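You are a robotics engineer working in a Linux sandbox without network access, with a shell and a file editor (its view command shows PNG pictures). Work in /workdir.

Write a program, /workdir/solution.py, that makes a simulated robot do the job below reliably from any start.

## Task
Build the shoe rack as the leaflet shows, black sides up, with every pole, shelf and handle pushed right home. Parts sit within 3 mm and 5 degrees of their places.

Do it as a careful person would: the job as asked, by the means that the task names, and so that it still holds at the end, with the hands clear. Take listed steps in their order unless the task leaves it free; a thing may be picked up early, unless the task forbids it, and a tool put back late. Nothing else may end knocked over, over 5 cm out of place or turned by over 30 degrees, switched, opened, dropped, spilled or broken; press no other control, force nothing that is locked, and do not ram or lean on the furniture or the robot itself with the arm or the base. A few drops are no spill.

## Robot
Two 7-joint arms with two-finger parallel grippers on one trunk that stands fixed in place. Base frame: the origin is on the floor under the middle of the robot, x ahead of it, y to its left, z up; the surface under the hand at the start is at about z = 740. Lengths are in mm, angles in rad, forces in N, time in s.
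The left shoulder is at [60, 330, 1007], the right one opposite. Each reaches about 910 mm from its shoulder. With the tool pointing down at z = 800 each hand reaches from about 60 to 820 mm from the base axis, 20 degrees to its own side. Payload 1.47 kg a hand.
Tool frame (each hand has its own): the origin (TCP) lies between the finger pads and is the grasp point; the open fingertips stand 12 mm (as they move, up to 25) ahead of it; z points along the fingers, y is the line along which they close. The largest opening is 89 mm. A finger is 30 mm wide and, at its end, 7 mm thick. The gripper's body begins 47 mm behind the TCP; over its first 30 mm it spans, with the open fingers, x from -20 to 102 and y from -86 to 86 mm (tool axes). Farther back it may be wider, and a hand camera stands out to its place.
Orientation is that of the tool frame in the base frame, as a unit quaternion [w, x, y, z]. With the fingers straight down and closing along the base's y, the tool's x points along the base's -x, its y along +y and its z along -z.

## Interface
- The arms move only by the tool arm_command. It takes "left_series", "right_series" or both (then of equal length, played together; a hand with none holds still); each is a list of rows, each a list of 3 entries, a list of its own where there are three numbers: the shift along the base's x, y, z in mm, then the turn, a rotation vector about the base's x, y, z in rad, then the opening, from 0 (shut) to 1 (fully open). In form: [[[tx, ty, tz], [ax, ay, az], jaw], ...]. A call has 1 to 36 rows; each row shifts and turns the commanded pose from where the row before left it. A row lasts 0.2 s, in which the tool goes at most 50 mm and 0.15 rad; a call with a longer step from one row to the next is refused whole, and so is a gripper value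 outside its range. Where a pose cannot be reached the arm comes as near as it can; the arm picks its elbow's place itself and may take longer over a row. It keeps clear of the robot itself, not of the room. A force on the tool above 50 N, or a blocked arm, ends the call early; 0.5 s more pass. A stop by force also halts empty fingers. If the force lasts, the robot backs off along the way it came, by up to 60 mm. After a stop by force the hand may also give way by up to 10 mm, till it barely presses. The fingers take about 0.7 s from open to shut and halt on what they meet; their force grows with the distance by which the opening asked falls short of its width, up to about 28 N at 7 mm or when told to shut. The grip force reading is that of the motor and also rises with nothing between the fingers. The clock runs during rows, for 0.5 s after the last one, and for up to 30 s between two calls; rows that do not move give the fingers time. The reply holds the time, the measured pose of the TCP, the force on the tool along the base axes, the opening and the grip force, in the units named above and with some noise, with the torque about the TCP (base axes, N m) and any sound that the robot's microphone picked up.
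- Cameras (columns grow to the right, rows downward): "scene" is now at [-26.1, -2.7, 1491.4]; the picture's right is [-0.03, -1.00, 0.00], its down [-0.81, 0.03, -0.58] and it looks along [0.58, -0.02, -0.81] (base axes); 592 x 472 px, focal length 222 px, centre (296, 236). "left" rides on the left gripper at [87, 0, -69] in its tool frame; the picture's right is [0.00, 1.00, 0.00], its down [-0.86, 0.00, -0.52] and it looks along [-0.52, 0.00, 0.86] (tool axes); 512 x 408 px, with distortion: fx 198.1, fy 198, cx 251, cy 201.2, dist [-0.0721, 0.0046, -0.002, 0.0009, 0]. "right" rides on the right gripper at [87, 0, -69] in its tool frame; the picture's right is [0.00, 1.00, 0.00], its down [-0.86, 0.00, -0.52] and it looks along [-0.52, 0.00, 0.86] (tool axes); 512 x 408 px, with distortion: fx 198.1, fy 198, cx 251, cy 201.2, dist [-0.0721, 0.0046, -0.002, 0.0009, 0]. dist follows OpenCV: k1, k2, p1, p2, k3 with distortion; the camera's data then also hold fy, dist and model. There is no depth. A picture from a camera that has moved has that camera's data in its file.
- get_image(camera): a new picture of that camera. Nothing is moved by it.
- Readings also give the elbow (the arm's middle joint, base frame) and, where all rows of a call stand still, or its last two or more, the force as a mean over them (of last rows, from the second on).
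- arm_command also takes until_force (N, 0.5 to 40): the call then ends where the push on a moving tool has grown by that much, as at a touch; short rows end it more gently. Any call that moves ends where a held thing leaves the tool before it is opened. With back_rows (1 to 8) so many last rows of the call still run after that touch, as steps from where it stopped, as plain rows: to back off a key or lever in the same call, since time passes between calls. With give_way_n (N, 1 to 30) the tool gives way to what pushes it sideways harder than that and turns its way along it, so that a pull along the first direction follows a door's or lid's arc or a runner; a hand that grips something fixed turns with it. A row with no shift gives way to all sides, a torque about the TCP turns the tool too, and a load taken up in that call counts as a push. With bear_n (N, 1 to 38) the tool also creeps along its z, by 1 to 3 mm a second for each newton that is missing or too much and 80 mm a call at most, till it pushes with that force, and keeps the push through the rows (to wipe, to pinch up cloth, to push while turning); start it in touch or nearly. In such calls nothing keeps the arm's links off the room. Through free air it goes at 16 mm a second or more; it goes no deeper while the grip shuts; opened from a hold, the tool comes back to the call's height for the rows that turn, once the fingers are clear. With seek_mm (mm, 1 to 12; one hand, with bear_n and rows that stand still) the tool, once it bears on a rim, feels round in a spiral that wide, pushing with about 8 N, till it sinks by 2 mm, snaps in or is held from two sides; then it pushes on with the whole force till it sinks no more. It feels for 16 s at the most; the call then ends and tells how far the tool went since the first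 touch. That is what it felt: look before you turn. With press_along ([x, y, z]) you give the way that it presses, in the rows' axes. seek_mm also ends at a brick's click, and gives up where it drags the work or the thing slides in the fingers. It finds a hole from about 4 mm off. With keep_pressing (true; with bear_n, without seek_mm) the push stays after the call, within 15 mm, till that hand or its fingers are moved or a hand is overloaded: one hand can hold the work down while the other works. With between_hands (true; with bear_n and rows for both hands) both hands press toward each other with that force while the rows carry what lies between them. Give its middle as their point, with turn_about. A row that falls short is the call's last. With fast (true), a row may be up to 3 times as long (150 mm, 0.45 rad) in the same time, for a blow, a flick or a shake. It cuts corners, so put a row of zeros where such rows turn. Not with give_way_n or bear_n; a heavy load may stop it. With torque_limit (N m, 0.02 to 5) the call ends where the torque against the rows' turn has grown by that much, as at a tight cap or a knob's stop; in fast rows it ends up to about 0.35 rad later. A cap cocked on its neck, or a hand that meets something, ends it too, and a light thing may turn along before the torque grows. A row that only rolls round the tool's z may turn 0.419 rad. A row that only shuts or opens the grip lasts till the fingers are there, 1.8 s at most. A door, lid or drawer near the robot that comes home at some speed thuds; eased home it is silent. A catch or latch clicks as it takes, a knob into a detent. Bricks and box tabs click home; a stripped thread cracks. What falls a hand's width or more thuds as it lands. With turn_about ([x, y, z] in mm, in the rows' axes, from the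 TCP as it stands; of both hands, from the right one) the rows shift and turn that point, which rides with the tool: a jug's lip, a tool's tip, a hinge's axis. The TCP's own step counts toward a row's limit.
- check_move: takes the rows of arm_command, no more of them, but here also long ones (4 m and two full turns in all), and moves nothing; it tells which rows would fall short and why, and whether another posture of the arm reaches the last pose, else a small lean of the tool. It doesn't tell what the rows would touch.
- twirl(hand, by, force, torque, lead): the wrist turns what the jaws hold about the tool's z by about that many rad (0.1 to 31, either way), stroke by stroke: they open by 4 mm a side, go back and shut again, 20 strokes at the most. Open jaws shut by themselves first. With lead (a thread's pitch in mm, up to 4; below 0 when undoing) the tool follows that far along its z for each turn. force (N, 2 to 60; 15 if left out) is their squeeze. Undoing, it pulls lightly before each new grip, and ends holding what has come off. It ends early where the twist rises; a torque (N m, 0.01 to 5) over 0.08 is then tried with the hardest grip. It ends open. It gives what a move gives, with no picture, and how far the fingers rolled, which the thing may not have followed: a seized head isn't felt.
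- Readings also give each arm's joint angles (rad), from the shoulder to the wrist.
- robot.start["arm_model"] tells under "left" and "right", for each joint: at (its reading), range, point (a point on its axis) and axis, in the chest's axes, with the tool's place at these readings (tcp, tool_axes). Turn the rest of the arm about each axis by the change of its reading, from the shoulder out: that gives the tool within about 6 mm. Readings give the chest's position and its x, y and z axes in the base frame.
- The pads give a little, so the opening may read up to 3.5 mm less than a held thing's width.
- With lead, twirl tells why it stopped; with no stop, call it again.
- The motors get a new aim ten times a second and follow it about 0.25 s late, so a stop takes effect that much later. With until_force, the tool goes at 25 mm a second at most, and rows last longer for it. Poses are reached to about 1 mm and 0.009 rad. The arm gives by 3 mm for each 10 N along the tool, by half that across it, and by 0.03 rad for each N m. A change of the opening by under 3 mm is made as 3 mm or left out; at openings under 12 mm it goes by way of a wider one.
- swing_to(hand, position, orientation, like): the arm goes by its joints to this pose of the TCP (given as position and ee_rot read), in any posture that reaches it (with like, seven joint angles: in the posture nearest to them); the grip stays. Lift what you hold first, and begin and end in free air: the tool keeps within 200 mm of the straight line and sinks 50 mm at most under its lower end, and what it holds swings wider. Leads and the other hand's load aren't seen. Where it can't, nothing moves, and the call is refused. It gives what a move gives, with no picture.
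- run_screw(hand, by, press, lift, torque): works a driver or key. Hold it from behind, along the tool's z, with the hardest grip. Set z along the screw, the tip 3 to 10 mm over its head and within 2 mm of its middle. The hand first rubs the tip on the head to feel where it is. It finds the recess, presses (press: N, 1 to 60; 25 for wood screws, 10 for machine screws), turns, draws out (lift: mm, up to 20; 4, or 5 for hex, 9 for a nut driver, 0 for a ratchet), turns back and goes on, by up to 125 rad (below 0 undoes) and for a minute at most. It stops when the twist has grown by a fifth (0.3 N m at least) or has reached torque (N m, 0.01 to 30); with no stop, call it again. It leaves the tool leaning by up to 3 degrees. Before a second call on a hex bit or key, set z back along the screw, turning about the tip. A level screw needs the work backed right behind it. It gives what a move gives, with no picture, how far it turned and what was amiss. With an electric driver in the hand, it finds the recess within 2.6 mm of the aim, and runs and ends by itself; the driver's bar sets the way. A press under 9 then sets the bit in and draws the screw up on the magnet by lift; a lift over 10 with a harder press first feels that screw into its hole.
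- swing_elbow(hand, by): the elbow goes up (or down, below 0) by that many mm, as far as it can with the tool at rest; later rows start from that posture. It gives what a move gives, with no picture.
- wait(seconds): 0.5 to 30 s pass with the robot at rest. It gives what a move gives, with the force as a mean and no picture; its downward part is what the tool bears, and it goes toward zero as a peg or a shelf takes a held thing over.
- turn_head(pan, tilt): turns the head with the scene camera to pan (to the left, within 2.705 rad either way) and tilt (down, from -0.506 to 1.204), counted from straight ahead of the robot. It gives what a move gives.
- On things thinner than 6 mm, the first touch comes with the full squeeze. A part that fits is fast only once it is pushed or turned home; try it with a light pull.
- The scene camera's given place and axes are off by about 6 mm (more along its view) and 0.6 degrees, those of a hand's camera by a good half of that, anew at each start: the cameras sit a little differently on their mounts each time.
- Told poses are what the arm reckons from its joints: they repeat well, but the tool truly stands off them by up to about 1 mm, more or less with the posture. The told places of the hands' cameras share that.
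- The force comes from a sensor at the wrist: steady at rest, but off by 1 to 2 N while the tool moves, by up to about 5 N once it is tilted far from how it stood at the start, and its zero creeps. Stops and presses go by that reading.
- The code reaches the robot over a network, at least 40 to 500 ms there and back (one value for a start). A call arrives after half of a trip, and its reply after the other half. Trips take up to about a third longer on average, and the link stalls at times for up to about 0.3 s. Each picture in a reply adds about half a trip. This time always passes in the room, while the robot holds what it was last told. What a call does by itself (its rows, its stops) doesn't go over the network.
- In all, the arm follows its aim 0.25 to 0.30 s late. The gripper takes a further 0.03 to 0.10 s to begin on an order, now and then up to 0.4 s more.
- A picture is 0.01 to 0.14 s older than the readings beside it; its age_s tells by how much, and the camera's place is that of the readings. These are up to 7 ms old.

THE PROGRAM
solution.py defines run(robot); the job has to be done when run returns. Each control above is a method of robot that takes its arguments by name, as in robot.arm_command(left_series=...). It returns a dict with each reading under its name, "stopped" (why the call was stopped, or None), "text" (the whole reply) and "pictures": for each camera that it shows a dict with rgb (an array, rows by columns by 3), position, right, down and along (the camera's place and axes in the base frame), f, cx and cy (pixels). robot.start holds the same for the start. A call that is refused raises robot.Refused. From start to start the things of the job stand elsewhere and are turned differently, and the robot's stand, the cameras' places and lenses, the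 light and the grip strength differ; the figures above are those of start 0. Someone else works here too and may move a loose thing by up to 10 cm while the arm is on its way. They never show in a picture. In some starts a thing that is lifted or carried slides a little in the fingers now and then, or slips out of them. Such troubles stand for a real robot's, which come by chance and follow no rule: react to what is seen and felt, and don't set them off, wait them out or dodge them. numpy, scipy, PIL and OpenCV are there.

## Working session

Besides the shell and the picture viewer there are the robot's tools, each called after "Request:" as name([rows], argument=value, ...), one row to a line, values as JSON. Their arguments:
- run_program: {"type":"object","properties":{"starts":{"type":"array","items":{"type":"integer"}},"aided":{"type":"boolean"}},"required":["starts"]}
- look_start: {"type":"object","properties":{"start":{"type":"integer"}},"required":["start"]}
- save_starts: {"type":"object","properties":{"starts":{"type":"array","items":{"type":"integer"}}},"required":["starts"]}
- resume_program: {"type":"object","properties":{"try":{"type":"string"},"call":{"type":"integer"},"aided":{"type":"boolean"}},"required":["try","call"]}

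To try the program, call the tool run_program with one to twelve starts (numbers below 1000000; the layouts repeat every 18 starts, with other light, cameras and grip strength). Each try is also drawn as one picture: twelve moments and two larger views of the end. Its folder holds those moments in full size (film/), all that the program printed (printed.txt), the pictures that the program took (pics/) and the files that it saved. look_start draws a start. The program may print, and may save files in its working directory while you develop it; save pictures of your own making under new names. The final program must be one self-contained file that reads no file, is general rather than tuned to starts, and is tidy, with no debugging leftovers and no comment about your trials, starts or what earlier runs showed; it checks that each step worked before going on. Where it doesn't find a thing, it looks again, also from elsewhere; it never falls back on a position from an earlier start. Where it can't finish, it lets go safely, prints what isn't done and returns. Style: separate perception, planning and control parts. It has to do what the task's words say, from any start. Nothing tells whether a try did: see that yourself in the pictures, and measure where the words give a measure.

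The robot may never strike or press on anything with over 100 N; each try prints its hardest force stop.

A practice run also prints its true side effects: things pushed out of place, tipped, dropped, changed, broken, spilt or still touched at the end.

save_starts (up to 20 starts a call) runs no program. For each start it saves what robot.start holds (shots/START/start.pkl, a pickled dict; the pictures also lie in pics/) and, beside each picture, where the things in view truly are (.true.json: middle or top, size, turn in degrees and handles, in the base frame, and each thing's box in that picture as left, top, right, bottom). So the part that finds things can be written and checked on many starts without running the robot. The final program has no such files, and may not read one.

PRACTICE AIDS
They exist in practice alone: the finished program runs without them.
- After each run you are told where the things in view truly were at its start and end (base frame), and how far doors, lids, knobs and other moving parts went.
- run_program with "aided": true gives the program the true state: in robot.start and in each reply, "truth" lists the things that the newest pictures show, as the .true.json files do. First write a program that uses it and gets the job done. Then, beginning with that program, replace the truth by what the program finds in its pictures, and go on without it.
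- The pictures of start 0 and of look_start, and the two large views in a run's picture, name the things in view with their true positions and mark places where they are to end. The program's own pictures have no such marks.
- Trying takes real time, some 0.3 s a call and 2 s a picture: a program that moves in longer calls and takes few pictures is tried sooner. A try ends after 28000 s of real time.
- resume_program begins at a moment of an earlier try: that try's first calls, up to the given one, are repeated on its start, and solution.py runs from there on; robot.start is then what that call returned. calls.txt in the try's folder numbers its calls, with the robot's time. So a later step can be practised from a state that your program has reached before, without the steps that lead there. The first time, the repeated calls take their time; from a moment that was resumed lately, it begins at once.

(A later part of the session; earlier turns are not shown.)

```bash
cd /workdir; cat src/a_head.py src/d_move.py
```

```text
"""Builds a three-tier shoe rack with two arms.

The file has four parts: perception (finding parts in pictures), planning (choosing hand poses that
can be reached and keep clear), control (moving, gripping and pressing) and the job itself.
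Lengths are in mm, angles in rad and forces in N. A pose is a 4 x 4 matrix.
"""
import contextlib
import copy
import functools
import itertools

import cv2
import numpy as np
from scipy.optimize import least_squares
from scipy.spatial.transform import Rotation

HANDS = ("left", "right")
SIDE = {"left": 1, "right": -1}
OTHER = {"left": "right", "right": "left"}
AHEAD, LEFT, UP = np.eye(3)
DEG = np.pi / 180

# Sizes of the parts.
TABLE_Z = 740.0
HALF_SPAN = 101.5        # from the middle of a rack's end to a socket; panels and handles match it
HALF_LENGTH = 203.0      # from the middle of a shelf to an end bar
SHELF_HEIGHT = 46.0
SOCKET_BORE = 5.25
SOCKET_DEPTH = 16.5
CLOTH_TOP = 30.0
CLOTH_END = 183.5
END_BAR_TOP = 33.0
END_BAR_WIDTH = 12.0
POLE_LENGTH = 158.0
POLE_RADIUS = 5.0
PANEL_HEIGHT = 120.0
SLEEVE_BORE = 7.5
SLEEVE_RADIUS = 9.5
HANDLE_HEIGHT = 53.0     # from the collars' seats to the middle of the bar
HANDLE_RADIUS = 7.5
HANDLE_BEND = 20.0
COLLAR_RADIUS = 8.5
COLLAR_LENGTH = 20.5
PEG_LENGTH = 16.0
BLOCK_SIZE = (50.0, 400.0, 38.0)
BLOCK_FLOOR = 6.0
HOLE_PITCH = 50.0
HOLE_RADIUS = 5.5
STAND_SIZE = (250.0, 80.0, 12.0)
PANEL_PITCH = 50.0
LEAFLET_SIZE = (10.0, 480.0, 300.0)
LEAFLET_LEAN = 25 * DEG
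TIER = SHELF_HEIGHT + POLE_LENGTH - 2 * SOCKET_DEPTH


class Mishap(Exception):
    """Something went otherwise than planned; the step may still be done by trying again."""


class Miss(Mishap):
    """A part did not find its way onto the rack."""


class Slip(Mishap):
    """A part has left the hand."""


# ======================================================================================
# Geometry
# ======================================================================================

def unit(v):
    v = np.asarray(v, float)
    return v / np.maximum(np.linalg.norm(v, axis=-1, keepdims=True), 1e-9)


def shift(*offset):
    pose = np.eye(4)
    pose[:3, 3] = np.hstack(offset)
    return pose


def turn(rotation_vector, about=(0, 0, 0)):
    pose = np.eye(4)
    pose[:3, :3] = Rotation.from_rotvec(rotation_vector).as_matrix()
    pose[:3, 3] = about - pose[:3, :3] @ about
    return pose


def frame(origin, z, x):
    """The pose at origin with this z axis and its x axis as near to x as can be."""
    z = unit(z)
    y = unit(np.cross(z, x))
    pose = shift(origin)
    pose[:3, :3] = np.column_stack([np.cross(y, z), y, z])
    return pose


def level(origin, yaw):
    return shift(origin) @ turn(yaw * UP)


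def nudge(pose, step, pivot=(0, 0, 0)):
    """The pose after a small shift and a turn about a pivot, all given in its own axes."""
    return pose @ shift(step[:3]) @ turn(step[3:], pivot)


def inverse(pose):
    return np.linalg.inv(pose)


def place(pose, points):
    return np.asarray(points, float) @ pose[:3, :3].T + pose[:3, 3]


def origin_of(pose):
    return pose[:3, 3].copy()


def yaw_of(pose):
    return np.arctan2(pose[1, 0], pose[0, 0])


def moved_to(pose, origin):
    return shift(origin - pose[:3, 3]) @ pose


def difference(start, end):
    """The shift and the turn, in base axes, that lead from one pose to another."""
    return end[:3, 3] - start[:3, 3], Rotation.from_matrix(end[:3, :3] @ start[:3, :3].T).as_rotvec()


def blend(start, end, share):
    offset, rotation = difference(start, end)
    return shift(share * offset) @ turn(share * rotation, start[:3, 3]) @ start


def spaced(a, b, step):
    """Points from a to b, about step apart."""
    count = int(np.linalg.norm(np.subtract(b, a)) / step) + 2
    return np.linspace(a, b, count)


def corner(x_sign, y_sign, z=SHELF_HEIGHT):
    """A socket's place in the frame of a shelf: x across it, y along it, z up from its feet."""
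    return np.array([x_sign * HALF_SPAN, y_sign * HALF_LENGTH, z])


def shelf_between(near, far, near_side, across):
    """The pose of a shelf from the middles of its ends, at socket height, and the direction across it."""
    along = unit(near - far) * near_side
    return frame(near, np.cross(across, along), np.cross(along, np.cross(across, along))) @ shift(-corner(0, near_side))


def hole_in_block(hole, z=BLOCK_SIZE[2]):
    """A hole's place in the frame of the block; the holes are counted from the left."""
    return np.array([0, (3.5 - hole) * HOLE_PITCH, z])


CORNERS = list(itertools.product((-1, 1), (1, -1)))


# ======================================================================================
# Control
# ======================================================================================

FULL_OPENING = 89.0
MAX_ROWS = 36


class Load:
    """A part in a hand."""

    def __init__(self, tool, part, rods, source, width, least_width):
        self.taken_at = tool                   # the hand's pose when it gripped
        self.pose = inverse(tool) @ part       # the part's pose in the tool frame
        self.rods = rods                       # (start, end, radius) of rods that cover it, in its own frame
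        self.source = source                   # its name in the layout
        self.width = width                     # the opening read when it was gripped
        self.least_width = least_width         # under this opening the fingers are empty

    def balls(self):
        return np.vstack([rod_balls(*place(self.pose, [a, b]), radius) for a, b, radius in self.rods])


class Arms:
    """Moves the hands. Rows count from the commanded pose, so that pose is tracked as the aim."""

    def __init__(self, robot):
        self.robot = robot
        self.reading = robot.start
        self.aim = {hand: self.pose(hand) for hand in HANDS}
        self.jaw = {hand: 1.0 for hand in HANDS}
        self.load = {hand: None for hand in HANDS}

    def pose(self, hand):
        w, x, y, z = self.reading[hand + "_ee_rot"]
        return shift(self.reading[hand + "_position"]) @ turn(Rotation.from_quat([x, y, z, w]).as_rotvec())

    def force(self, hand):
        return np.array(self.reading[hand + "_contact_force"], float)

    def opening(self, hand):
        return self.reading[hand + "_opening"]

    def elbow(self, hand):
        return np.array(self.reading[hand + "_elbow"], float)

    def is_twisted(self, hand):
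        """Whether the upper arm has rolled far round, which it may when it passes through the upright."""
        return abs(self.reading[hand + "_joint angles"][2]) > 0.7

    def send(self, hand, rows, **options):
        """Plays rows. Returns False if they were cut short, and raises if a part was lost."""
        for first in range(0, len(rows), MAX_ROWS):
            self.reading = self.robot.arm_command(**{hand + "_series": rows[first:first + MAX_ROWS]}, **options)
            cut_short = self.reading["stopped"] or "out of reach" in self.reading["text"]
            if cut_short:
                self.aim[hand] = self.pose(hand)
            self.check_loads()
            if cut_short:
                return False
        return True

    def check_loads(self):
        for hand, load in self.load.items():
            if load and self.opening(hand) < load.least_width:
                self.load[hand] = None
                raise Slip(f"the part slipped out of the {hand} hand")

    def follow(self, hand, path, stride=40.0, twist=0.13, **options):
        """Goes through poses in straight lines, at stride mm a row. Returns False if stopped."""
        rows = []
        for goal in path:
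            offset, rotation = difference(self.aim[hand], goal)
            count = int(max(np.linalg.norm(offset) / stride, np.linalg.norm(rotation) / twist)) + 1
            rows += [[(offset / count).tolist(), (rotation / count).tolist(), self.jaw[hand]]] * count
            if goal is not path[-1]:
                rows.append(self.still(hand))
            self.aim[hand] = goal
        return self.send(hand, rows, **options)

    def still(self, hand):
        return [[0, 0, 0], [0, 0, 0], self.jaw[hand]]

    def travel(self, hand, path, stride=40.0, twist=0.13):
        """Goes through free air, and makes sure that the hand arrives."""
        for _ in range(3):
            self.follow(hand, path, stride, twist)
            offset, rotation = difference(self.pose(hand), path[-1])
            if self.reading["stopped"]:
                raise Mishap(f"the {hand} arm was stopped on its way: {self.reading['stopped']}")
            if np.linalg.norm(offset) < 2 and np.linalg.norm(rotation) < 0.015:
                return
            self.aim[hand], path = self.pose(hand), path[-1:]
        if np.linalg.norm(offset) > 6:
            raise Mishap(f"the {hand} arm did not get to where it was sent")

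    def move_by(self, hand, offset, stride=15.0, **options):
        return self.follow(hand, [shift(offset) @ self.aim[hand]], stride, **options)

    def align(self, hand, goal, points, tolerance=0.4):
        """Corrects the hand until these points of the tool frame are where goal would put them."""
        points = np.atleast_2d(points)
        for _ in range(4):
            placed, wanted = place(self.pose(hand), points), place(goal, points)
            if np.linalg.norm(placed - wanted, axis=1).max() < tolerance:
                return
            rotation = difference(self.pose(hand), goal)[1] * (len(points) > 1)
            fix = shift(np.mean(wanted - placed, axis=0)) @ turn(rotation, placed.mean(axis=0))
            self.follow(hand, [fix @ self.aim[hand]], 10.0)

    def grip(self, hand, opening):
        """Sets the opening in mm (0 grips firmly), and returns the opening read."""
        self.jaw[hand] = min(opening / FULL_OPENING, 1.0)
        self.send(hand, [self.still(hand)] * 3)
        return self.opening(hand)

    def take(self, hand, part, rods, source, widths):
        """Grips a part. Returns whether the opening is one of those that fit it."""
        width = self.grip(hand, 0)
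        if widths[0] < width < widths[1]:
            self.load[hand] = Load(self.pose(hand), part, rods, source, width, 0.7 * widths[0])
        return self.load[hand] is not None

    def release(self, hand, opening):
        self.load[hand] = None
        self.grip(hand, opening)

    def touch(self, hand, offset, force=3.0, stride=2.0):
        """Moves by offset till the hand meets something. Returns whether it did."""
        return not self.move_by(hand, offset, stride, until_force=force)

    def press(self, hand, point, force, lowest, free_force):
        """Pushes a point of the tool frame straight down, till the force or the height is reached.

        The arm gives sideways under load, which is made up for at each step. Returns the point's
        height at the end; the push stays on.
        """
        start = self.pose(hand)
        for _ in range(20):
            pose = self.pose(hand)
            spot, push = place(pose, point), self.force(hand)[2] - free_force[2]
            if push > force - 3 or spot[2] < lowest + 0.3:
                break
            sink = np.clip((force - push) / 2.8, 1, 8)
            drift = (place(start, point) - spot) * (1, 1, 0)
            fix = shift(drift - sink * UP) @ turn(difference(pose, start)[1], spot)
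            if not self.follow(hand, [fix @ self.aim[hand]], 3.0):
                break
        return place(self.pose(hand), point)[2]

    def ease_off(self, hand):
        self.follow(hand, [self.pose(hand)], 6.0)

    def steady_force(self, hand):
        self.send(hand, [self.still(hand)] * 4)
        return self.force(hand)

    def is_held_back(self, hand, free_force, drag=1.4):
        """Tries what the hand holds with a light pull upward, and goes back down."""
        start, held_back = self.aim[hand], False
        for rise in (4, 7, 10):
            if not held_back:
                self.follow(hand, [shift(rise * UP) @ start], 2.0)
                held_back = free_force[2] - self.steady_force(hand)[2] > drag
        self.follow(hand, [start], 2.0)
        return held_back

    def swing_to(self, hand, pose, bearing):
        """Goes by the joints to a pose with the camera outward, with the elbow right above the arm."""
        x, y, z, w = Rotation.from_matrix(pose[:3, :3]).as_quat()
        upright = [-SIDE[hand] * bearing, -0.5, 0.0, 1.9, 0.0, 1.7, 0.0]
        try:
            self.reading = self.robot.swing_to(hand=hand, position=origin_of(pose).tolist(), orientation=[w, x, y, z],
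                                               like=upright)
            self.aim[hand] = self.pose(hand)
        except self.robot.Refused:
            self.travel(hand, [pose])

    def raise_elbow(self, hand):
        with contextlib.suppress(self.robot.Refused):
            self.reading = self.robot.swing_elbow(hand=hand, by=250)
```

```bash
cd /workdir; cat src/b_see.py
```

```text
# ======================================================================================
# Perception
# ======================================================================================

LIGHT, WOOD = 0, 1


class View:
    """A picture with its camera: samples brightness and wood colour at points in space."""

    def __init__(self, picture, pose=None):
        self.pose = self.told_pose(picture) if pose is None else pose
        self.focal = np.array([picture["f"], picture.get("fy", picture["f"])], np.float32)
        self.centre = np.array([picture["cx"], picture["cy"]], np.float32)
        self.distortion = [float(k) for k in picture.get("dist", np.zeros(5))]
        rgb = np.asarray(picture["rgb"], np.float32)
        light = rgb.mean(axis=2)
        bright = np.percentile(light, 85)
        white = np.median(rgb[light > 0.8 * bright], axis=0)
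        smooth = cv2.GaussianBlur(rgb / white, (0, 0), 0.7)
        wood = (smooth[..., 0] - smooth[..., 2]) / (smooth[..., 0] + smooth[..., 2] + 0.15)
        self.layers = np.dstack([light / bright, 2 * wood]).astype(np.float32)

    @staticmethod
    def told_pose(picture):
        return frame(picture["position"], picture["along"], picture["right"])

    @property
    def eye(self):
        return origin_of(self.pose)

    def project(self, points):
        """Pixel positions of points; far outside the picture for those behind the camera."""
        local = (np.asarray(points, np.float32) - self.eye.astype(np.float32)) @ self.pose[:3, :3].astype(np.float32)
        depth = np.maximum(local[..., 2], 1e-2)
        x, y = np.clip(local[..., 0] / depth, -2.4, 2.4), np.clip(local[..., 1] / depth, -2.4, 2.4)
        k1, k2, p1, p2, k3 = self.distortion
        r2 = x * x + y * y
        gain = 1 + r2 * (k1 + r2 * (k2 + r2 * k3)) + 2 * (p1 * y + p2 * x)
        return np.stack([x * gain + p2 * r2, y * gain + p1 * r2], axis=-1) * self.focal + self.centre

    def sample(self, pixels, layer):
        """Values at rows of pixel positions, from the layer named for each row; NaN where unseen."""
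        pixels = np.ascontiguousarray(pixels, np.float32)
        values = cv2.remap(self.layers, pixels, None, cv2.INTER_LINEAR, borderValue=(np.nan, np.nan))
        return np.where(np.reshape(layer, (-1, 1)) == WOOD, values[..., WOOD], values[..., LIGHT])

    def hide(self, points):
        """Leaves out the part of the picture that a convex body with these corners covers."""
        hull = cv2.convexHull(np.round(self.project(points)).astype(np.int32))
        cv2.fillConvexPoly(self.layers, hull, (np.nan, np.nan))

    def without(self, bodies):
        """A copy of the view with these bodies left out."""
        view = copy.deepcopy(self)
        for points in bodies:
            view.hide(points)
        return view

    def hide_gripper(self, tool, opening):
        tip = fingertip_reach(opening)
        for sign in (1, -1):
            for half_width, part in ((15.5, [(0, tip), (8, tip), (0, tip - 45), (8, tip - 45)]),
                                     (9, [(0, tip - 14), (14, tip - 14), (0, tip - 45), (18, tip - 45)]),
                                     (13, [(0, tip - 42), (22, tip - 42), (-5, -50), (48, -50), (48, -43)])):
                points = [(x, sign * max(opening / 2 + y, 0), z) for y, z in part for x in (-half_width, half_width)]
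                self.hide(place(tool, points))
        for y in range(-90, 90, 20):
            self.hide(place(tool, list(itertools.product((-22, 22), (y, y + 20), (-46, -70)))))


def fingertip_reach(opening):
    """How far the fingertips stand ahead of the TCP."""
    return 24 - 12 * (opening / 89) ** 2


# An outline is an array with a row for each bit of edge: its place, the direction in which the
# picture gets brighter (or more wood-coloured) across it, and the layer that shows it.

def edges(points, directions, layer=LIGHT):
    points, directions = np.broadcast_arrays(points, unit(directions))
    return np.column_stack([points, directions, np.full(len(points), layer)])


def ring_edges(centre, radius, count=20, layer=LIGHT):
    """A level circle that is darker inside."""
    angles = np.arange(count) * 2 * np.pi / count
    outward = np.column_stack([np.cos(angles), np.sin(angles), 0 * angles])
    return edges(centre + radius * outward, outward, layer)


def tube_edges(a, b, radius, eye, bright, step=6):
    points = spaced(a, b, step)
    across = unit(np.cross(np.subtract(b, a), points - eye))
    sense = -1 if bright else 1
    return np.vstack([edges(points + s * radius * across, sense * s * across) for s in (1, -1)])


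def dome_edges(centre, axis, radius, eye, bright, count=9):
    """The rounded end of a tube that points along axis."""
    across = unit(np.cross(axis, centre - eye))
    forward = unit(np.cross(centre - eye, across))
    angles = np.linspace(0.15, np.pi - 0.15, count)[:, None]
    outward = np.cos(angles) * across + np.sin(angles) * forward
    return edges(centre + radius * outward, -outward if bright else outward)


def board_outline(size, eye, step=16):
    """The silhouette of a wooden box that stands on its frame's origin."""
    rows = []
    for axis, sign in itertools.product((0, 1), (1, -1)):
        outward, along = sign * np.eye(3)[axis], np.eye(3)[1 - axis]
        facing = eye @ outward > size[axis] / 2
        middle = outward * size[axis] / 2 + (0 if facing else size[2]) * UP
        half = along * (size[1 - axis] / 2 - 5)
        rows.append(edges(spaced(middle - half, middle + half, min(step, size[1 - axis] / 6)), -outward, WOOD))
    return np.vstack(rows)


def block_outline(eye, empty_holes=()):
    holes = [ring_edges(hole_in_block(hole), HOLE_RADIUS) for hole in empty_holes]
    return np.vstack([board_outline(BLOCK_SIZE, eye)] + holes)


def pole_tops_outline(eye, full_holes):
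    """The block with the rounded tops of its poles, which mirror no wood."""
    tops = [hole_in_block(hole, BLOCK_FLOOR + POLE_LENGTH - POLE_RADIUS) for hole in full_holes]
    return np.vstack([board_outline(BLOCK_SIZE, eye)] + [ring_edges(top, POLE_RADIUS, 8, WOOD) for top in tops])


def stand_outline(eye):
    return board_outline(STAND_SIZE, eye)


def cloth_outline(eye):
    rows = []
    for sign in (1, -1):
        rows.append(edges(spaced((-85, sign * CLOTH_END, CLOTH_TOP), (85, sign * CLOTH_END, CLOTH_TOP), 12), sign * LEFT))
        rod = tube_edges((sign * 91, -172, 24), (sign * 91, 172, 24), 6, eye, bright=False, step=20)
        rows.append(rod[rod[:, 3] * sign > 0])
    return np.vstack(rows)


def end_bar_outline(side, step):
    ys = {edge: side * HALF_LENGTH + edge * END_BAR_WIDTH / 2 for edge in (1, -1)}
    return np.vstack([edges(spaced((-78, y, END_BAR_TOP), (78, y, END_BAR_TOP), step), -edge * LEFT) for edge, y in ys.items()])


def shelf_outline(eye, open_sockets=()):
    rings = [ring_edges(corner(*signs), SOCKET_BORE) for signs in open_sockets]
    return np.vstack([cloth_outline(eye), end_bar_outline(1, 12), end_bar_outline(-1, 12)] + rings)


def rack_end_outline(eye, side, fitted):
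    """The cloth's long edges in one half of a shelf, with the end bar and the panel or handle that stands there."""
    cloth = cloth_outline(eye)
    rows = [cloth[(cloth[:, 1] * side > -40) & (np.abs(cloth[:, 1]) < 180)]]
    if fitted == "panel":
        rows += [tube_edges(corner(x, side, SHELF_HEIGHT + 45), corner(x, side, SHELF_HEIGHT + PANEL_HEIGHT),
                            SLEEVE_RADIUS, eye, bright=False) for x in (1, -1)]
    else:
        rows.append(end_bar_outline(side, 8))
    if fitted == "handle":
        bar = [corner(x, side, SHELF_HEIGHT + HANDLE_HEIGHT) for x in (0.6, -0.6)]
        rows.append(tube_edges(*bar, HANDLE_RADIUS, eye, bright=True, step=4))
    return np.vstack(rows)


def panel_outline(eye):
    """A panel's frame is in the middle of its top edge, with x along that edge."""
    rows = [tube_edges((-85, 0, z), (85, 0, z), 0.7, eye, False, 14) for z in (0, -PANEL_HEIGHT)]
    for x in (HALF_SPAN, -HALF_SPAN):
        rows.append(tube_edges((x, 0, -4), (x, 0, 4 - PANEL_HEIGHT), SLEEVE_RADIUS, eye, False, 8))
        rows += [ring_edges(np.array([x, 0, z]), SLEEVE_RADIUS, 12) for z in (0, -PANEL_HEIGHT)]
    return np.vstack(rows)


def half_handle_outline(eye, leg):
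    """In a handle's frame, x leads from between the collars' seats to the bar, and y along the bar."""
    y = leg * HALF_SPAN
    parts = ((POLE_RADIUS - PEG_LENGTH, -5, POLE_RADIUS), (2, COLLAR_LENGTH - 2, COLLAR_RADIUS),
             (COLLAR_LENGTH + 3, HANDLE_HEIGHT - HANDLE_BEND, HANDLE_RADIUS))
    rows = [tube_edges((start, y, 0), (end, y, 0), radius, eye, True, 3) for start, end, radius in parts]
    rows.append(tube_edges((HANDLE_HEIGHT, leg * 3, 0), (HANDLE_HEIGHT, y - leg * HANDLE_BEND, 0), HANDLE_RADIUS, eye, True, 5))
    return np.vstack(rows + [dome_edges(np.array([POLE_RADIUS - PEG_LENGTH, y, 0]), -AHEAD, POLE_RADIUS, eye, True)])


def handle_outline(eye):
    return np.vstack([half_handle_outline(eye, leg) for leg in (1, -1)])


def search(view, outline, poses, width, contrast=0.12):
    """Scores each pose by how clearly the outline shows there, width mm to either side of its edges."""
    rows = outline(place(inverse(poses[len(poses) // 2]), view.eye))
    scores = []
    for batch in np.array_split(np.asarray(poses, np.float32), len(poses) // 2000 + 1):
        sides = []
        for sense in (1, -1):
            points = np.column_stack([rows[:, :3] + sense * width * rows[:, 3:6], np.ones(len(rows))])
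            placed = (points.astype(np.float32) @ batch[:, :3].reshape(-1, 4).T).reshape(len(rows), -1, 3)
            sides.append(view.sample(view.project(placed), rows[:, 6]))
        scores.append(np.nan_to_num(np.tanh((sides[0] - sides[1]) / contrast)).mean(axis=0))
    return np.concatenate(scores)


def poses_around(pose, reach, step, yaw_reach=0.0, yaw_step=1.0):
    """A grid of poses shifted in a pose's own xy plane and turned about its z."""
    def grid(limit, stride):
        return np.arange(-int(limit / stride), int(limit / stride) + 1) * stride

    xs, ys = (grid(limit, step) for limit in np.broadcast_to(reach, 2))
    offsets = np.array(list(itertools.product(xs, ys, [0]))) @ pose[:3, :3].T
    turned = np.array([pose @ turn(yaw * UP) for yaw in grid(yaw_reach, yaw_step)])
    poses = np.repeat(turned[:, None], len(offsets), axis=1)
    poses[:, :, :3, 3] += offsets
    return poses.reshape(-1, 4, 4)


def best_pose(view, outline, poses, width, contrast=0.12):
    scores = search(view, outline, poses, width, contrast)
    return poses[np.argmax(scores)], float(scores.max())


def measure_edges(view, rows, pose, reach):
    """For each bit of edge: its place, its normal in the picture, the offset (px) and strength found."""
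    points = place(pose, rows[:, :3])
    pixels = view.project(points)
    normals = rows[:, 3:6] @ pose[:3, :3].T
    across = view.project(points + 0.5 * normals) - pixels
    sight = unit(points - view.eye)
    tangents = np.where(np.abs(rows[:, 5:6]) < 1e-9, np.cross(pose[:3, 2], normals), np.cross(sight, normals))
    along = unit(view.project(points + 0.5 * unit(tangents)) - pixels)
    across = unit(across - along * np.sum(across * along, axis=1, keepdims=True))
    offsets = np.arange(-reach - 1.5, reach + 1.51, 0.5)
    spots = pixels[:, None] + offsets[:, None] * across[:, None]
    profile = sum(view.sample(spots + k * along[:, None], rows[:, 6]) for k in (-0.7, 0, 0.7)) / 3
    seen = np.isfinite(profile).all(axis=1)
    profile = np.nan_to_num(profile)
    slope = (profile[:, 4:] + profile[:, 3:-1] - profile[:, 1:-3] - profile[:, :-4]) / 3
    offsets = offsets[2:-2]
    is_peak = (slope[:, 1:-1] >= slope[:, :-2]) & (slope[:, 1:-1] >= slope[:, 2:])
    appeal = is_peak * np.sqrt(np.maximum(slope[:, 1:-1], 0)) * np.exp(-0.5 * (offsets[1:-1] / reach) ** 2)
    peak = np.argmax(appeal, axis=1) + 1
    before, top, after = (slope[np.arange(len(rows)), peak + k] for k in (-1, 0, 1))
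    found = offsets[peak] + 0.25 * np.clip((after - before) / np.maximum(2 * top - before - after, 1e-9), -1, 1)
    strength = np.where(appeal.max(axis=1) > 0, top, 0)
    return points[seen], across[seen], found[seen], strength[seen]


def edge_equations(view, outline, pose, reach, pivot):
    """For each bit of edge in the view: how far (px) it moves with each step of the pose, its offset and its strength."""
    probes = np.repeat([0.5, 2e-3], 3)
    points, across, offsets, strength = measure_edges(view, outline(place(inverse(pose), view.eye)), pose, reach)
    local = place(inverse(pose), points)
    moves = [view.project(place(nudge(pose, probe, pivot), local)) - view.project(points) for probe in np.diag(probes)]
    return np.einsum("kni,ni->nk", moves, across) / probes, offsets, strength


def fit(view, outline, pose, spread, reaches=(4, 3, 2, 1.5, 1.5), faint=0.02, pivot=(0, 0, 0), more_views=()):
    """Draws a pose onto the edges in the view.

    spread says how far the pose may be off along and about its own axes. Blur shifts all edges to
    their bright or dark side alike, so that shift is fitted too. Returns the pose and the share of
    the outline that edges back.
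    """
    views, start, change, backed = [view, *more_views], pose, np.zeros(7), 0.0
    for reach in reaches:
        equations = [edge_equations(each, outline, pose, reach, pivot) for each in views]
        slopes, offsets, strength = map(np.concatenate, zip(*equations))
        slopes = np.column_stack([slopes * spread, np.full(len(offsets), 0.4)])
        weights = strength ** 2 / (strength ** 2 + faint ** 2)
        step, change[6] = np.zeros(7), 0
        for scale in (reach, reach / 2, reach / 2.5, reach / 2.5):
            trust = weights / (1 + ((offsets - slopes @ step) / scale) ** 2) ** 2 / 0.5 ** 2
            step = np.linalg.solve(slopes.T * trust @ slopes + np.eye(7), slopes.T * trust @ offsets - change)
        change += step
        pose = nudge(start, change[:6] * spread, pivot)
        backed = np.sum(weights * (np.abs(offsets - slopes @ step) < 0.8))
    return pose, float(backed / sum(len(outline(place(inverse(pose), each.eye))) for each in views))


def find_on_table(view, outline, guess, reach, yaw_reach, step=6.0, contrast=0.12):
    """Searches round a guess for a thing that lies on the table. Returns its pose and a score."""
    pose, score = best_pose(view, outline, poses_around(guess, reach, step, yaw_reach, step / 150), step, contrast)
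    pose, _ = best_pose(view, outline, poses_around(pose, step, step / 3, step / 150, step / 450), step / 2, contrast)
    pose, _ = fit(view, outline, pose, (3, 3, 0, 0, 0, 0.02), (3, 2, 2))
    return pose, score


def find_block(view, guess, full_holes):
    """The pose of the block, or None. Its ends may merge with a stand, so the poles settle its place lengthwise."""
    pose, score = find_on_table(view, block_outline, guess, 110, 10 * DEG, 5, 0.3)
    with_tops = functools.partial(pole_tops_outline, full_holes=full_holes)
    pose, _ = best_pose(view, with_tops, poses_around(pose, (0, 60), 1.0), 4, 0.3)
    return fit(view, block_outline, pose, (2, 2, 0, 0, 0, 0.005), (2, 1.5))[0] if score > 0.5 else None


def find_stand(view, guess):
    """The pose of a panel stand, or None."""
    pose, score = find_on_table(view, stand_outline, guess, 70, 10 * DEG, 5, 0.3)
    return pose if score > 0.4 else None


def find_bore(view, guess, radius, reach, rim=1.6, contrast=0.15):
    """The middle of a dark, level opening near a guess and at the guess's height, or None."""
    def mouth(eye):
        return ring_edges(np.zeros(3), radius)

    pose, score = best_pose(view, mouth, poses_around(shift(guess), reach, 1.0), rim, contrast)
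    if score < 0.7:
        return None
    pose, _ = best_pose(view, mouth, poses_around(pose, 2, 0.5), rim / 2, 2 * contrast)
    pose, support = fit(view, mouth, pose, (2, 2, 0, 0, 0, 0), (2, 1.5, 1.5), faint=contrast / 7.5)
    return origin_of(pose) if support > 0.65 else None


def find_sockets(view, shelf, reach, corners=CORNERS):
    """The sockets of a shelf that the view shows, by corner."""
    found = {signs: find_bore(view, place(shelf, corner(*signs)), SOCKET_BORE, reach) for signs in corners}
    return {signs: spot for signs, spot in found.items() if spot is not None}


def find_panel(view, guess, reach):
    """The pose of the middle of an upright panel's top edge, by the mouths of its sleeves, or None."""
    local = [(-HALF_SPAN, 0, 0), (HALF_SPAN, 0, 0)]
    mouths = [find_bore(view, spot, SLEEVE_BORE, reach, 1.1, 0.04) for spot in place(guess, local)]
    if mouths[0] is None or mouths[1] is None or abs(np.linalg.norm(mouths[1] - mouths[0]) - 2 * HALF_SPAN) > 4:
        return None
    return match_level(guess, local, mouths, np.ones(2))


def darkness(views, poses):
    """Scores poses of a panel's middle by how much of the views it would cover with black rather than bright."""
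    sheet = np.array(list(itertools.product(np.linspace(-105, 105, 12), [0], np.linspace(-55, 55, 8), [1])))
    points = (sheet @ poses[:, :3].reshape(-1, 4).T).reshape(len(sheet), -1, 3)
    scores = -np.maximum(TABLE_Z + 3 - points[..., 2].min(axis=0), 0) / 100
    for view in views:
        pixels, sight = view.project(points), points - view.eye
        dark = np.clip(3 - 7 * view.sample(pixels, LIGHT) - 2 * view.sample(pixels, WOOD), -1.5, 1)
        area = (np.abs(np.sum(unit(sight) * poses[:, :3, 1], axis=-1)) + 0.15) * 300 ** 2 / np.sum(sight ** 2, axis=-1)
        scores += np.mean(area * np.nan_to_num(dark), axis=0) / len(views)
    return scores


def climb(score, guess, spread):
    """The pose with the best score that a random search round a guess comes to."""
    random = np.random.default_rng(0)

    def best_tried(poses, tries, spread, count):
        poses = np.repeat(poses, tries, axis=0)
        steps = random.normal(size=(len(poses), 6)) * spread * (np.arange(len(poses)) % tries > 0)[:, None]
        poses[:, :3, 3] += steps[:, :3]
        poses[:, :3, :3] = poses[:, :3, :3] @ Rotation.from_rotvec(steps[:, 3:]).as_matrix()
        return poses[np.argsort(-score(poses))[:count]]

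    poses = best_tried([guess], 4000, spread, 25)
    for size in np.geomspace(12, 1, 14):
        poses = best_tried(poses, 16, size * np.repeat([1, 0.012], 3), 25)
    return poses[0]


def find_fallen_panel(views, spot, black_bodies):
    """The pose of a panel that stands, leans or lies near a level spot on the table, or None."""
    score, middle = functools.partial(darkness, [view.without(black_bodies) for view in views]), -PANEL_HEIGHT / 2 * UP
    fits = []
    for lean in np.array([0, 15, -15, 35, -35, 60, -60, 90]) * DEG:
        pose = climb(score, nudge(spot, (0, 0, 20 + 48 * np.cos(lean), lean, 0, 0)), (60, 60, 6, 0.12, 0.04, 0.2))
        pose = pose @ turn((pose[2, 2] < 0) * np.pi * AHEAD) @ shift(-middle)
        fits.append(fit(views[0], panel_outline, pose, (4, 4, 4, 0.05, 0.05, 0.05), (6, 5, 4, 3, 2, 1.5),
                        pivot=middle, more_views=views[1:]))
    pose, support = max(fits, key=lambda found: found[1])
    return pose if support > 0.33 else None


def match_level(pose, local, seen, weights):
    """Shifts and turns a pose about the vertical so that its local points fall on those seen."""
    placed, seen = place(pose, local), np.asarray(seen)
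    middle, seen_middle = (np.average(points, axis=0, weights=weights) for points in (placed, seen))
    a, b = placed - middle, seen - seen_middle
    yaw = np.arctan2(weights @ np.cross(a, b)[:, 2], weights @ np.sum(a[:, :2] * b[:, :2], axis=1) + 1e-9)
    return shift((seen_middle - middle) * (1, 1, 0)) @ turn(yaw * UP, middle) @ pose


def settle_on_sockets(view, shelf, sockets):
    """The shelf's pose that agrees with the sockets seen; near ones count most."""
    weights = np.array([np.linalg.norm(spot - view.eye) ** -4 for spot in sockets.values()])
    return match_level(shelf, [corner(*signs) for signs in sockets], list(sockets.values()), weights / weights.sum())


def find_shelf_outline(view, guess, reach=120, yaw_reach=15 * DEG):
    """A level shelf, by its cloth and then its end bars. Returns the pose and the share backed by edges."""
    pose, _ = find_on_table(view, cloth_outline, guess, reach, yaw_reach)
    pose, _ = best_pose(view, shelf_outline, poses_around(pose, (4, 80), 2.0, 0.01, 0.005), 2.5)
    return fit(view, shelf_outline, pose, (3, 3, 0, 0, 0, 0.02), (3, 2, 1.5))


def find_rack_end(view, guess, side, fitted):
    """A level shelf that is roughly known, by its end under the camera. Returns the pose and the share backed."""
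    outline = functools.partial(rack_end_outline, side=side, fitted=fitted)
    pose, _ = best_pose(view, outline, poses_around(guess, (0, 140 if fitted == "handle" else 16), 0.5), 2.5, 0.3)
    return fit(view, outline, pose, (2, 2, 0, 0, 0, 0.005), (2, 1.5, 1.5), pivot=corner(0, side))


def find_held_shelf(view, guess, held_side):
    """The pose of a shelf that hangs by one end bar, from a view of its other end, or None."""
    far = [signs for signs in CORNERS if signs[1] != held_side]
    outline, pivot = functools.partial(shelf_outline, open_sockets=far), corner(0, held_side, END_BAR_TOP)
    candidates = []
    for pitches in np.split(np.arange(-40, 40) * 0.005 * held_side, 10):
        steps = itertools.product(np.arange(-4.5, 4.6, 1.5), pitches, np.arange(-0.04, 0.041, 0.004))
        poses = np.array([nudge(guess, (0, y, 0, pitch, 0, yaw), pivot) for y, pitch, yaw in steps])
        pose, _ = best_pose(view, outline, poses, 2.0)
        candidates.append(fit(view, outline, pose, (1, 2, 1, 0.02, 0.01, 0.02), (3, 2, 1.5), pivot=pivot))
    for pose, _ in sorted(candidates, key=lambda candidate: -candidate[1])[:3]:
        sockets = find_sockets(view, pose, 3, far)
        if len(sockets) == 2 and abs(np.linalg.norm(np.subtract(*sockets.values())) - 2 * HALF_SPAN) < 3:
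            return settle_on_sockets(view, pose, sockets)
    return None


def find_shelf(view, guess, reach=120, yaw_reach=15 * DEG):
    """A level shelf, by its outline and then its sockets. Returns the pose and the sockets, or None."""
    pose, _ = find_shelf_outline(view, guess, reach, yaw_reach)
    sockets = find_sockets(view, pose, 8)
    while len(sockets) >= 2:
        settled = settle_on_sockets(view, pose, sockets)
        misfit = {signs: np.linalg.norm(place(settled, corner(*signs)) - spot) / np.linalg.norm(spot - view.eye)
                  for signs, spot in sockets.items()}
        worst = max(misfit, key=misfit.get)
        if misfit[worst] < 0.02:
            return settled, sockets
        del sockets[worst]
    return None


def find_shelf_roughly(view, guess):
    """Like find_shelf for a camera that is not yet calibrated, to which the shelf may seem higher or lower."""
    finds = [find for rise in (0, -9, 9) if (find := find_shelf(view, shift(rise * UP) @ guess))]
    if not finds:
        return None
    pose, sockets = max(finds, key=lambda find: len(find[1]))
    return shift((guess[2, 3] - pose[2, 3]) * UP) @ pose, sockets


def find_handle(view, guess, reach, yaw_reach):
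    """The pose of a handle that lies on the table, or None."""
    pose, score = find_on_table(view, handle_outline, guess, reach, yaw_reach, 5.0, 0.06)
    return pose if score > 0.55 else None


def shows_handle_at(view, pose, leg):
    """Whether the half of a handle with this leg shows where the pose puts it."""
    return search(view, functools.partial(half_handle_outline, leg=leg), np.array([pose]), 4.0, 0.06)[0] > 0.6


def find_held_handle(view, guess, leg):
    """The pose of a handle that is held by its bar, from one leg in front of a dark shelf, or None.

    So near the camera, any error of its mount shows. The outline may therefore shift freely, but of
    that fit only the slide along the bar is kept, and the roll round it as far as it is beyond doubt.
    """
    outline, pivot = functools.partial(half_handle_outline, leg=leg), np.array([HANDLE_HEIGHT, leg * 60, 0])
    fits = []
    for rolls in np.split(np.arange(-21, 21) * 0.02, 7):
        steps = itertools.product(np.arange(-3, 3.1, 1.5), np.arange(-16, 16.1, 1.0), rolls)
        pose, _ = best_pose(view, outline, np.array([nudge(guess, (x, y, 0, 0, roll, 0), pivot) for x, y, roll in steps]), 1.5)
        pose, support = fit(view, outline, pose, (3, 3, 3, 0.01, 0.05, 0.01), (6, 4, 3, 3, 3), pivot=pivot)
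        change = inverse(guess) @ pose
        fits.append((support, place(change, pivot)[1] - pivot[1], difference(np.eye(4), change)[1][1]))
    support, slide, roll = max(fits, key=lambda found: found[0] - abs(found[2]) / 2)
    roll -= np.clip(roll, -1.5 * DEG, 1.5 * DEG)
    return nudge(guess, (0, slide, 0, 0, roll, 0), pivot) if support > 0.55 else None


def solve_mount(sightings, shelf):
    """How a hand camera truly sits, from its sightings of a shelf's sockets from several poses.

    A sighting is the camera's assumed pose, a corner and the direction to it in the camera's axes.
    Returns the step from the assumed pose to the true one, the shelf's pose and the typical misfit.
    """
    def shelf_at(values):
        return nudge(shelf, (values[6], values[7], 0, 0, 0, values[8]))

    def misfits(values):
        gaps = []
        for camera, signs, direction in sightings:
            spot = place(inverse(nudge(camera, values[:6])) @ shelf_at(values), corner(*signs))
            gaps.append((unit(spot) - direction) * 250)
        return np.concatenate(gaps + [values[:3] / 12, values[3:6] / 0.02])

    result = least_squares(misfits, np.zeros(9), loss="cauchy", f_scale=0.7, x_scale=[1, 1, 1] + [4e-3] * 3 + [1, 1, 4e-3])
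    return result.x[:6], shelf_at(result.x), float(np.median(np.linalg.norm(result.fun[:-6].reshape(-1, 3), axis=1)))


class Cameras:
    """Takes pictures. A hand camera's pose is the hand's pose with the camera's mount on it."""

    def __init__(self, robot, tools):
        self.robot = robot
        self.head = np.array(robot.start["head pan, tilt"])
        self.mount = {hand: inverse(tools[hand]) @ View.told_pose(robot.start["pictures"][hand]) for hand in HANDS}

    def overview(self, pan=0.0, tilt=0.0):
        """A picture from the head, turned by this much from how it stood at the start."""
        aim = np.add(self.robot.start["head pan, tilt"], (pan, tilt))
        if np.abs(aim - self.head).max() > 0.01:
            self.robot.turn_head(pan=float(aim[0]), tilt=float(np.clip(aim[1], -0.5, 1.2)))
            self.head = aim
        return View(self.robot.get_image(camera="scene")["pictures"]["scene"])

    def from_hand(self, hand, tool, opening):
        view = View(self.robot.get_image(camera=hand)["pictures"][hand], tool @ self.mount[hand])
        view.hide_gripper(tool, opening)
        return view
```

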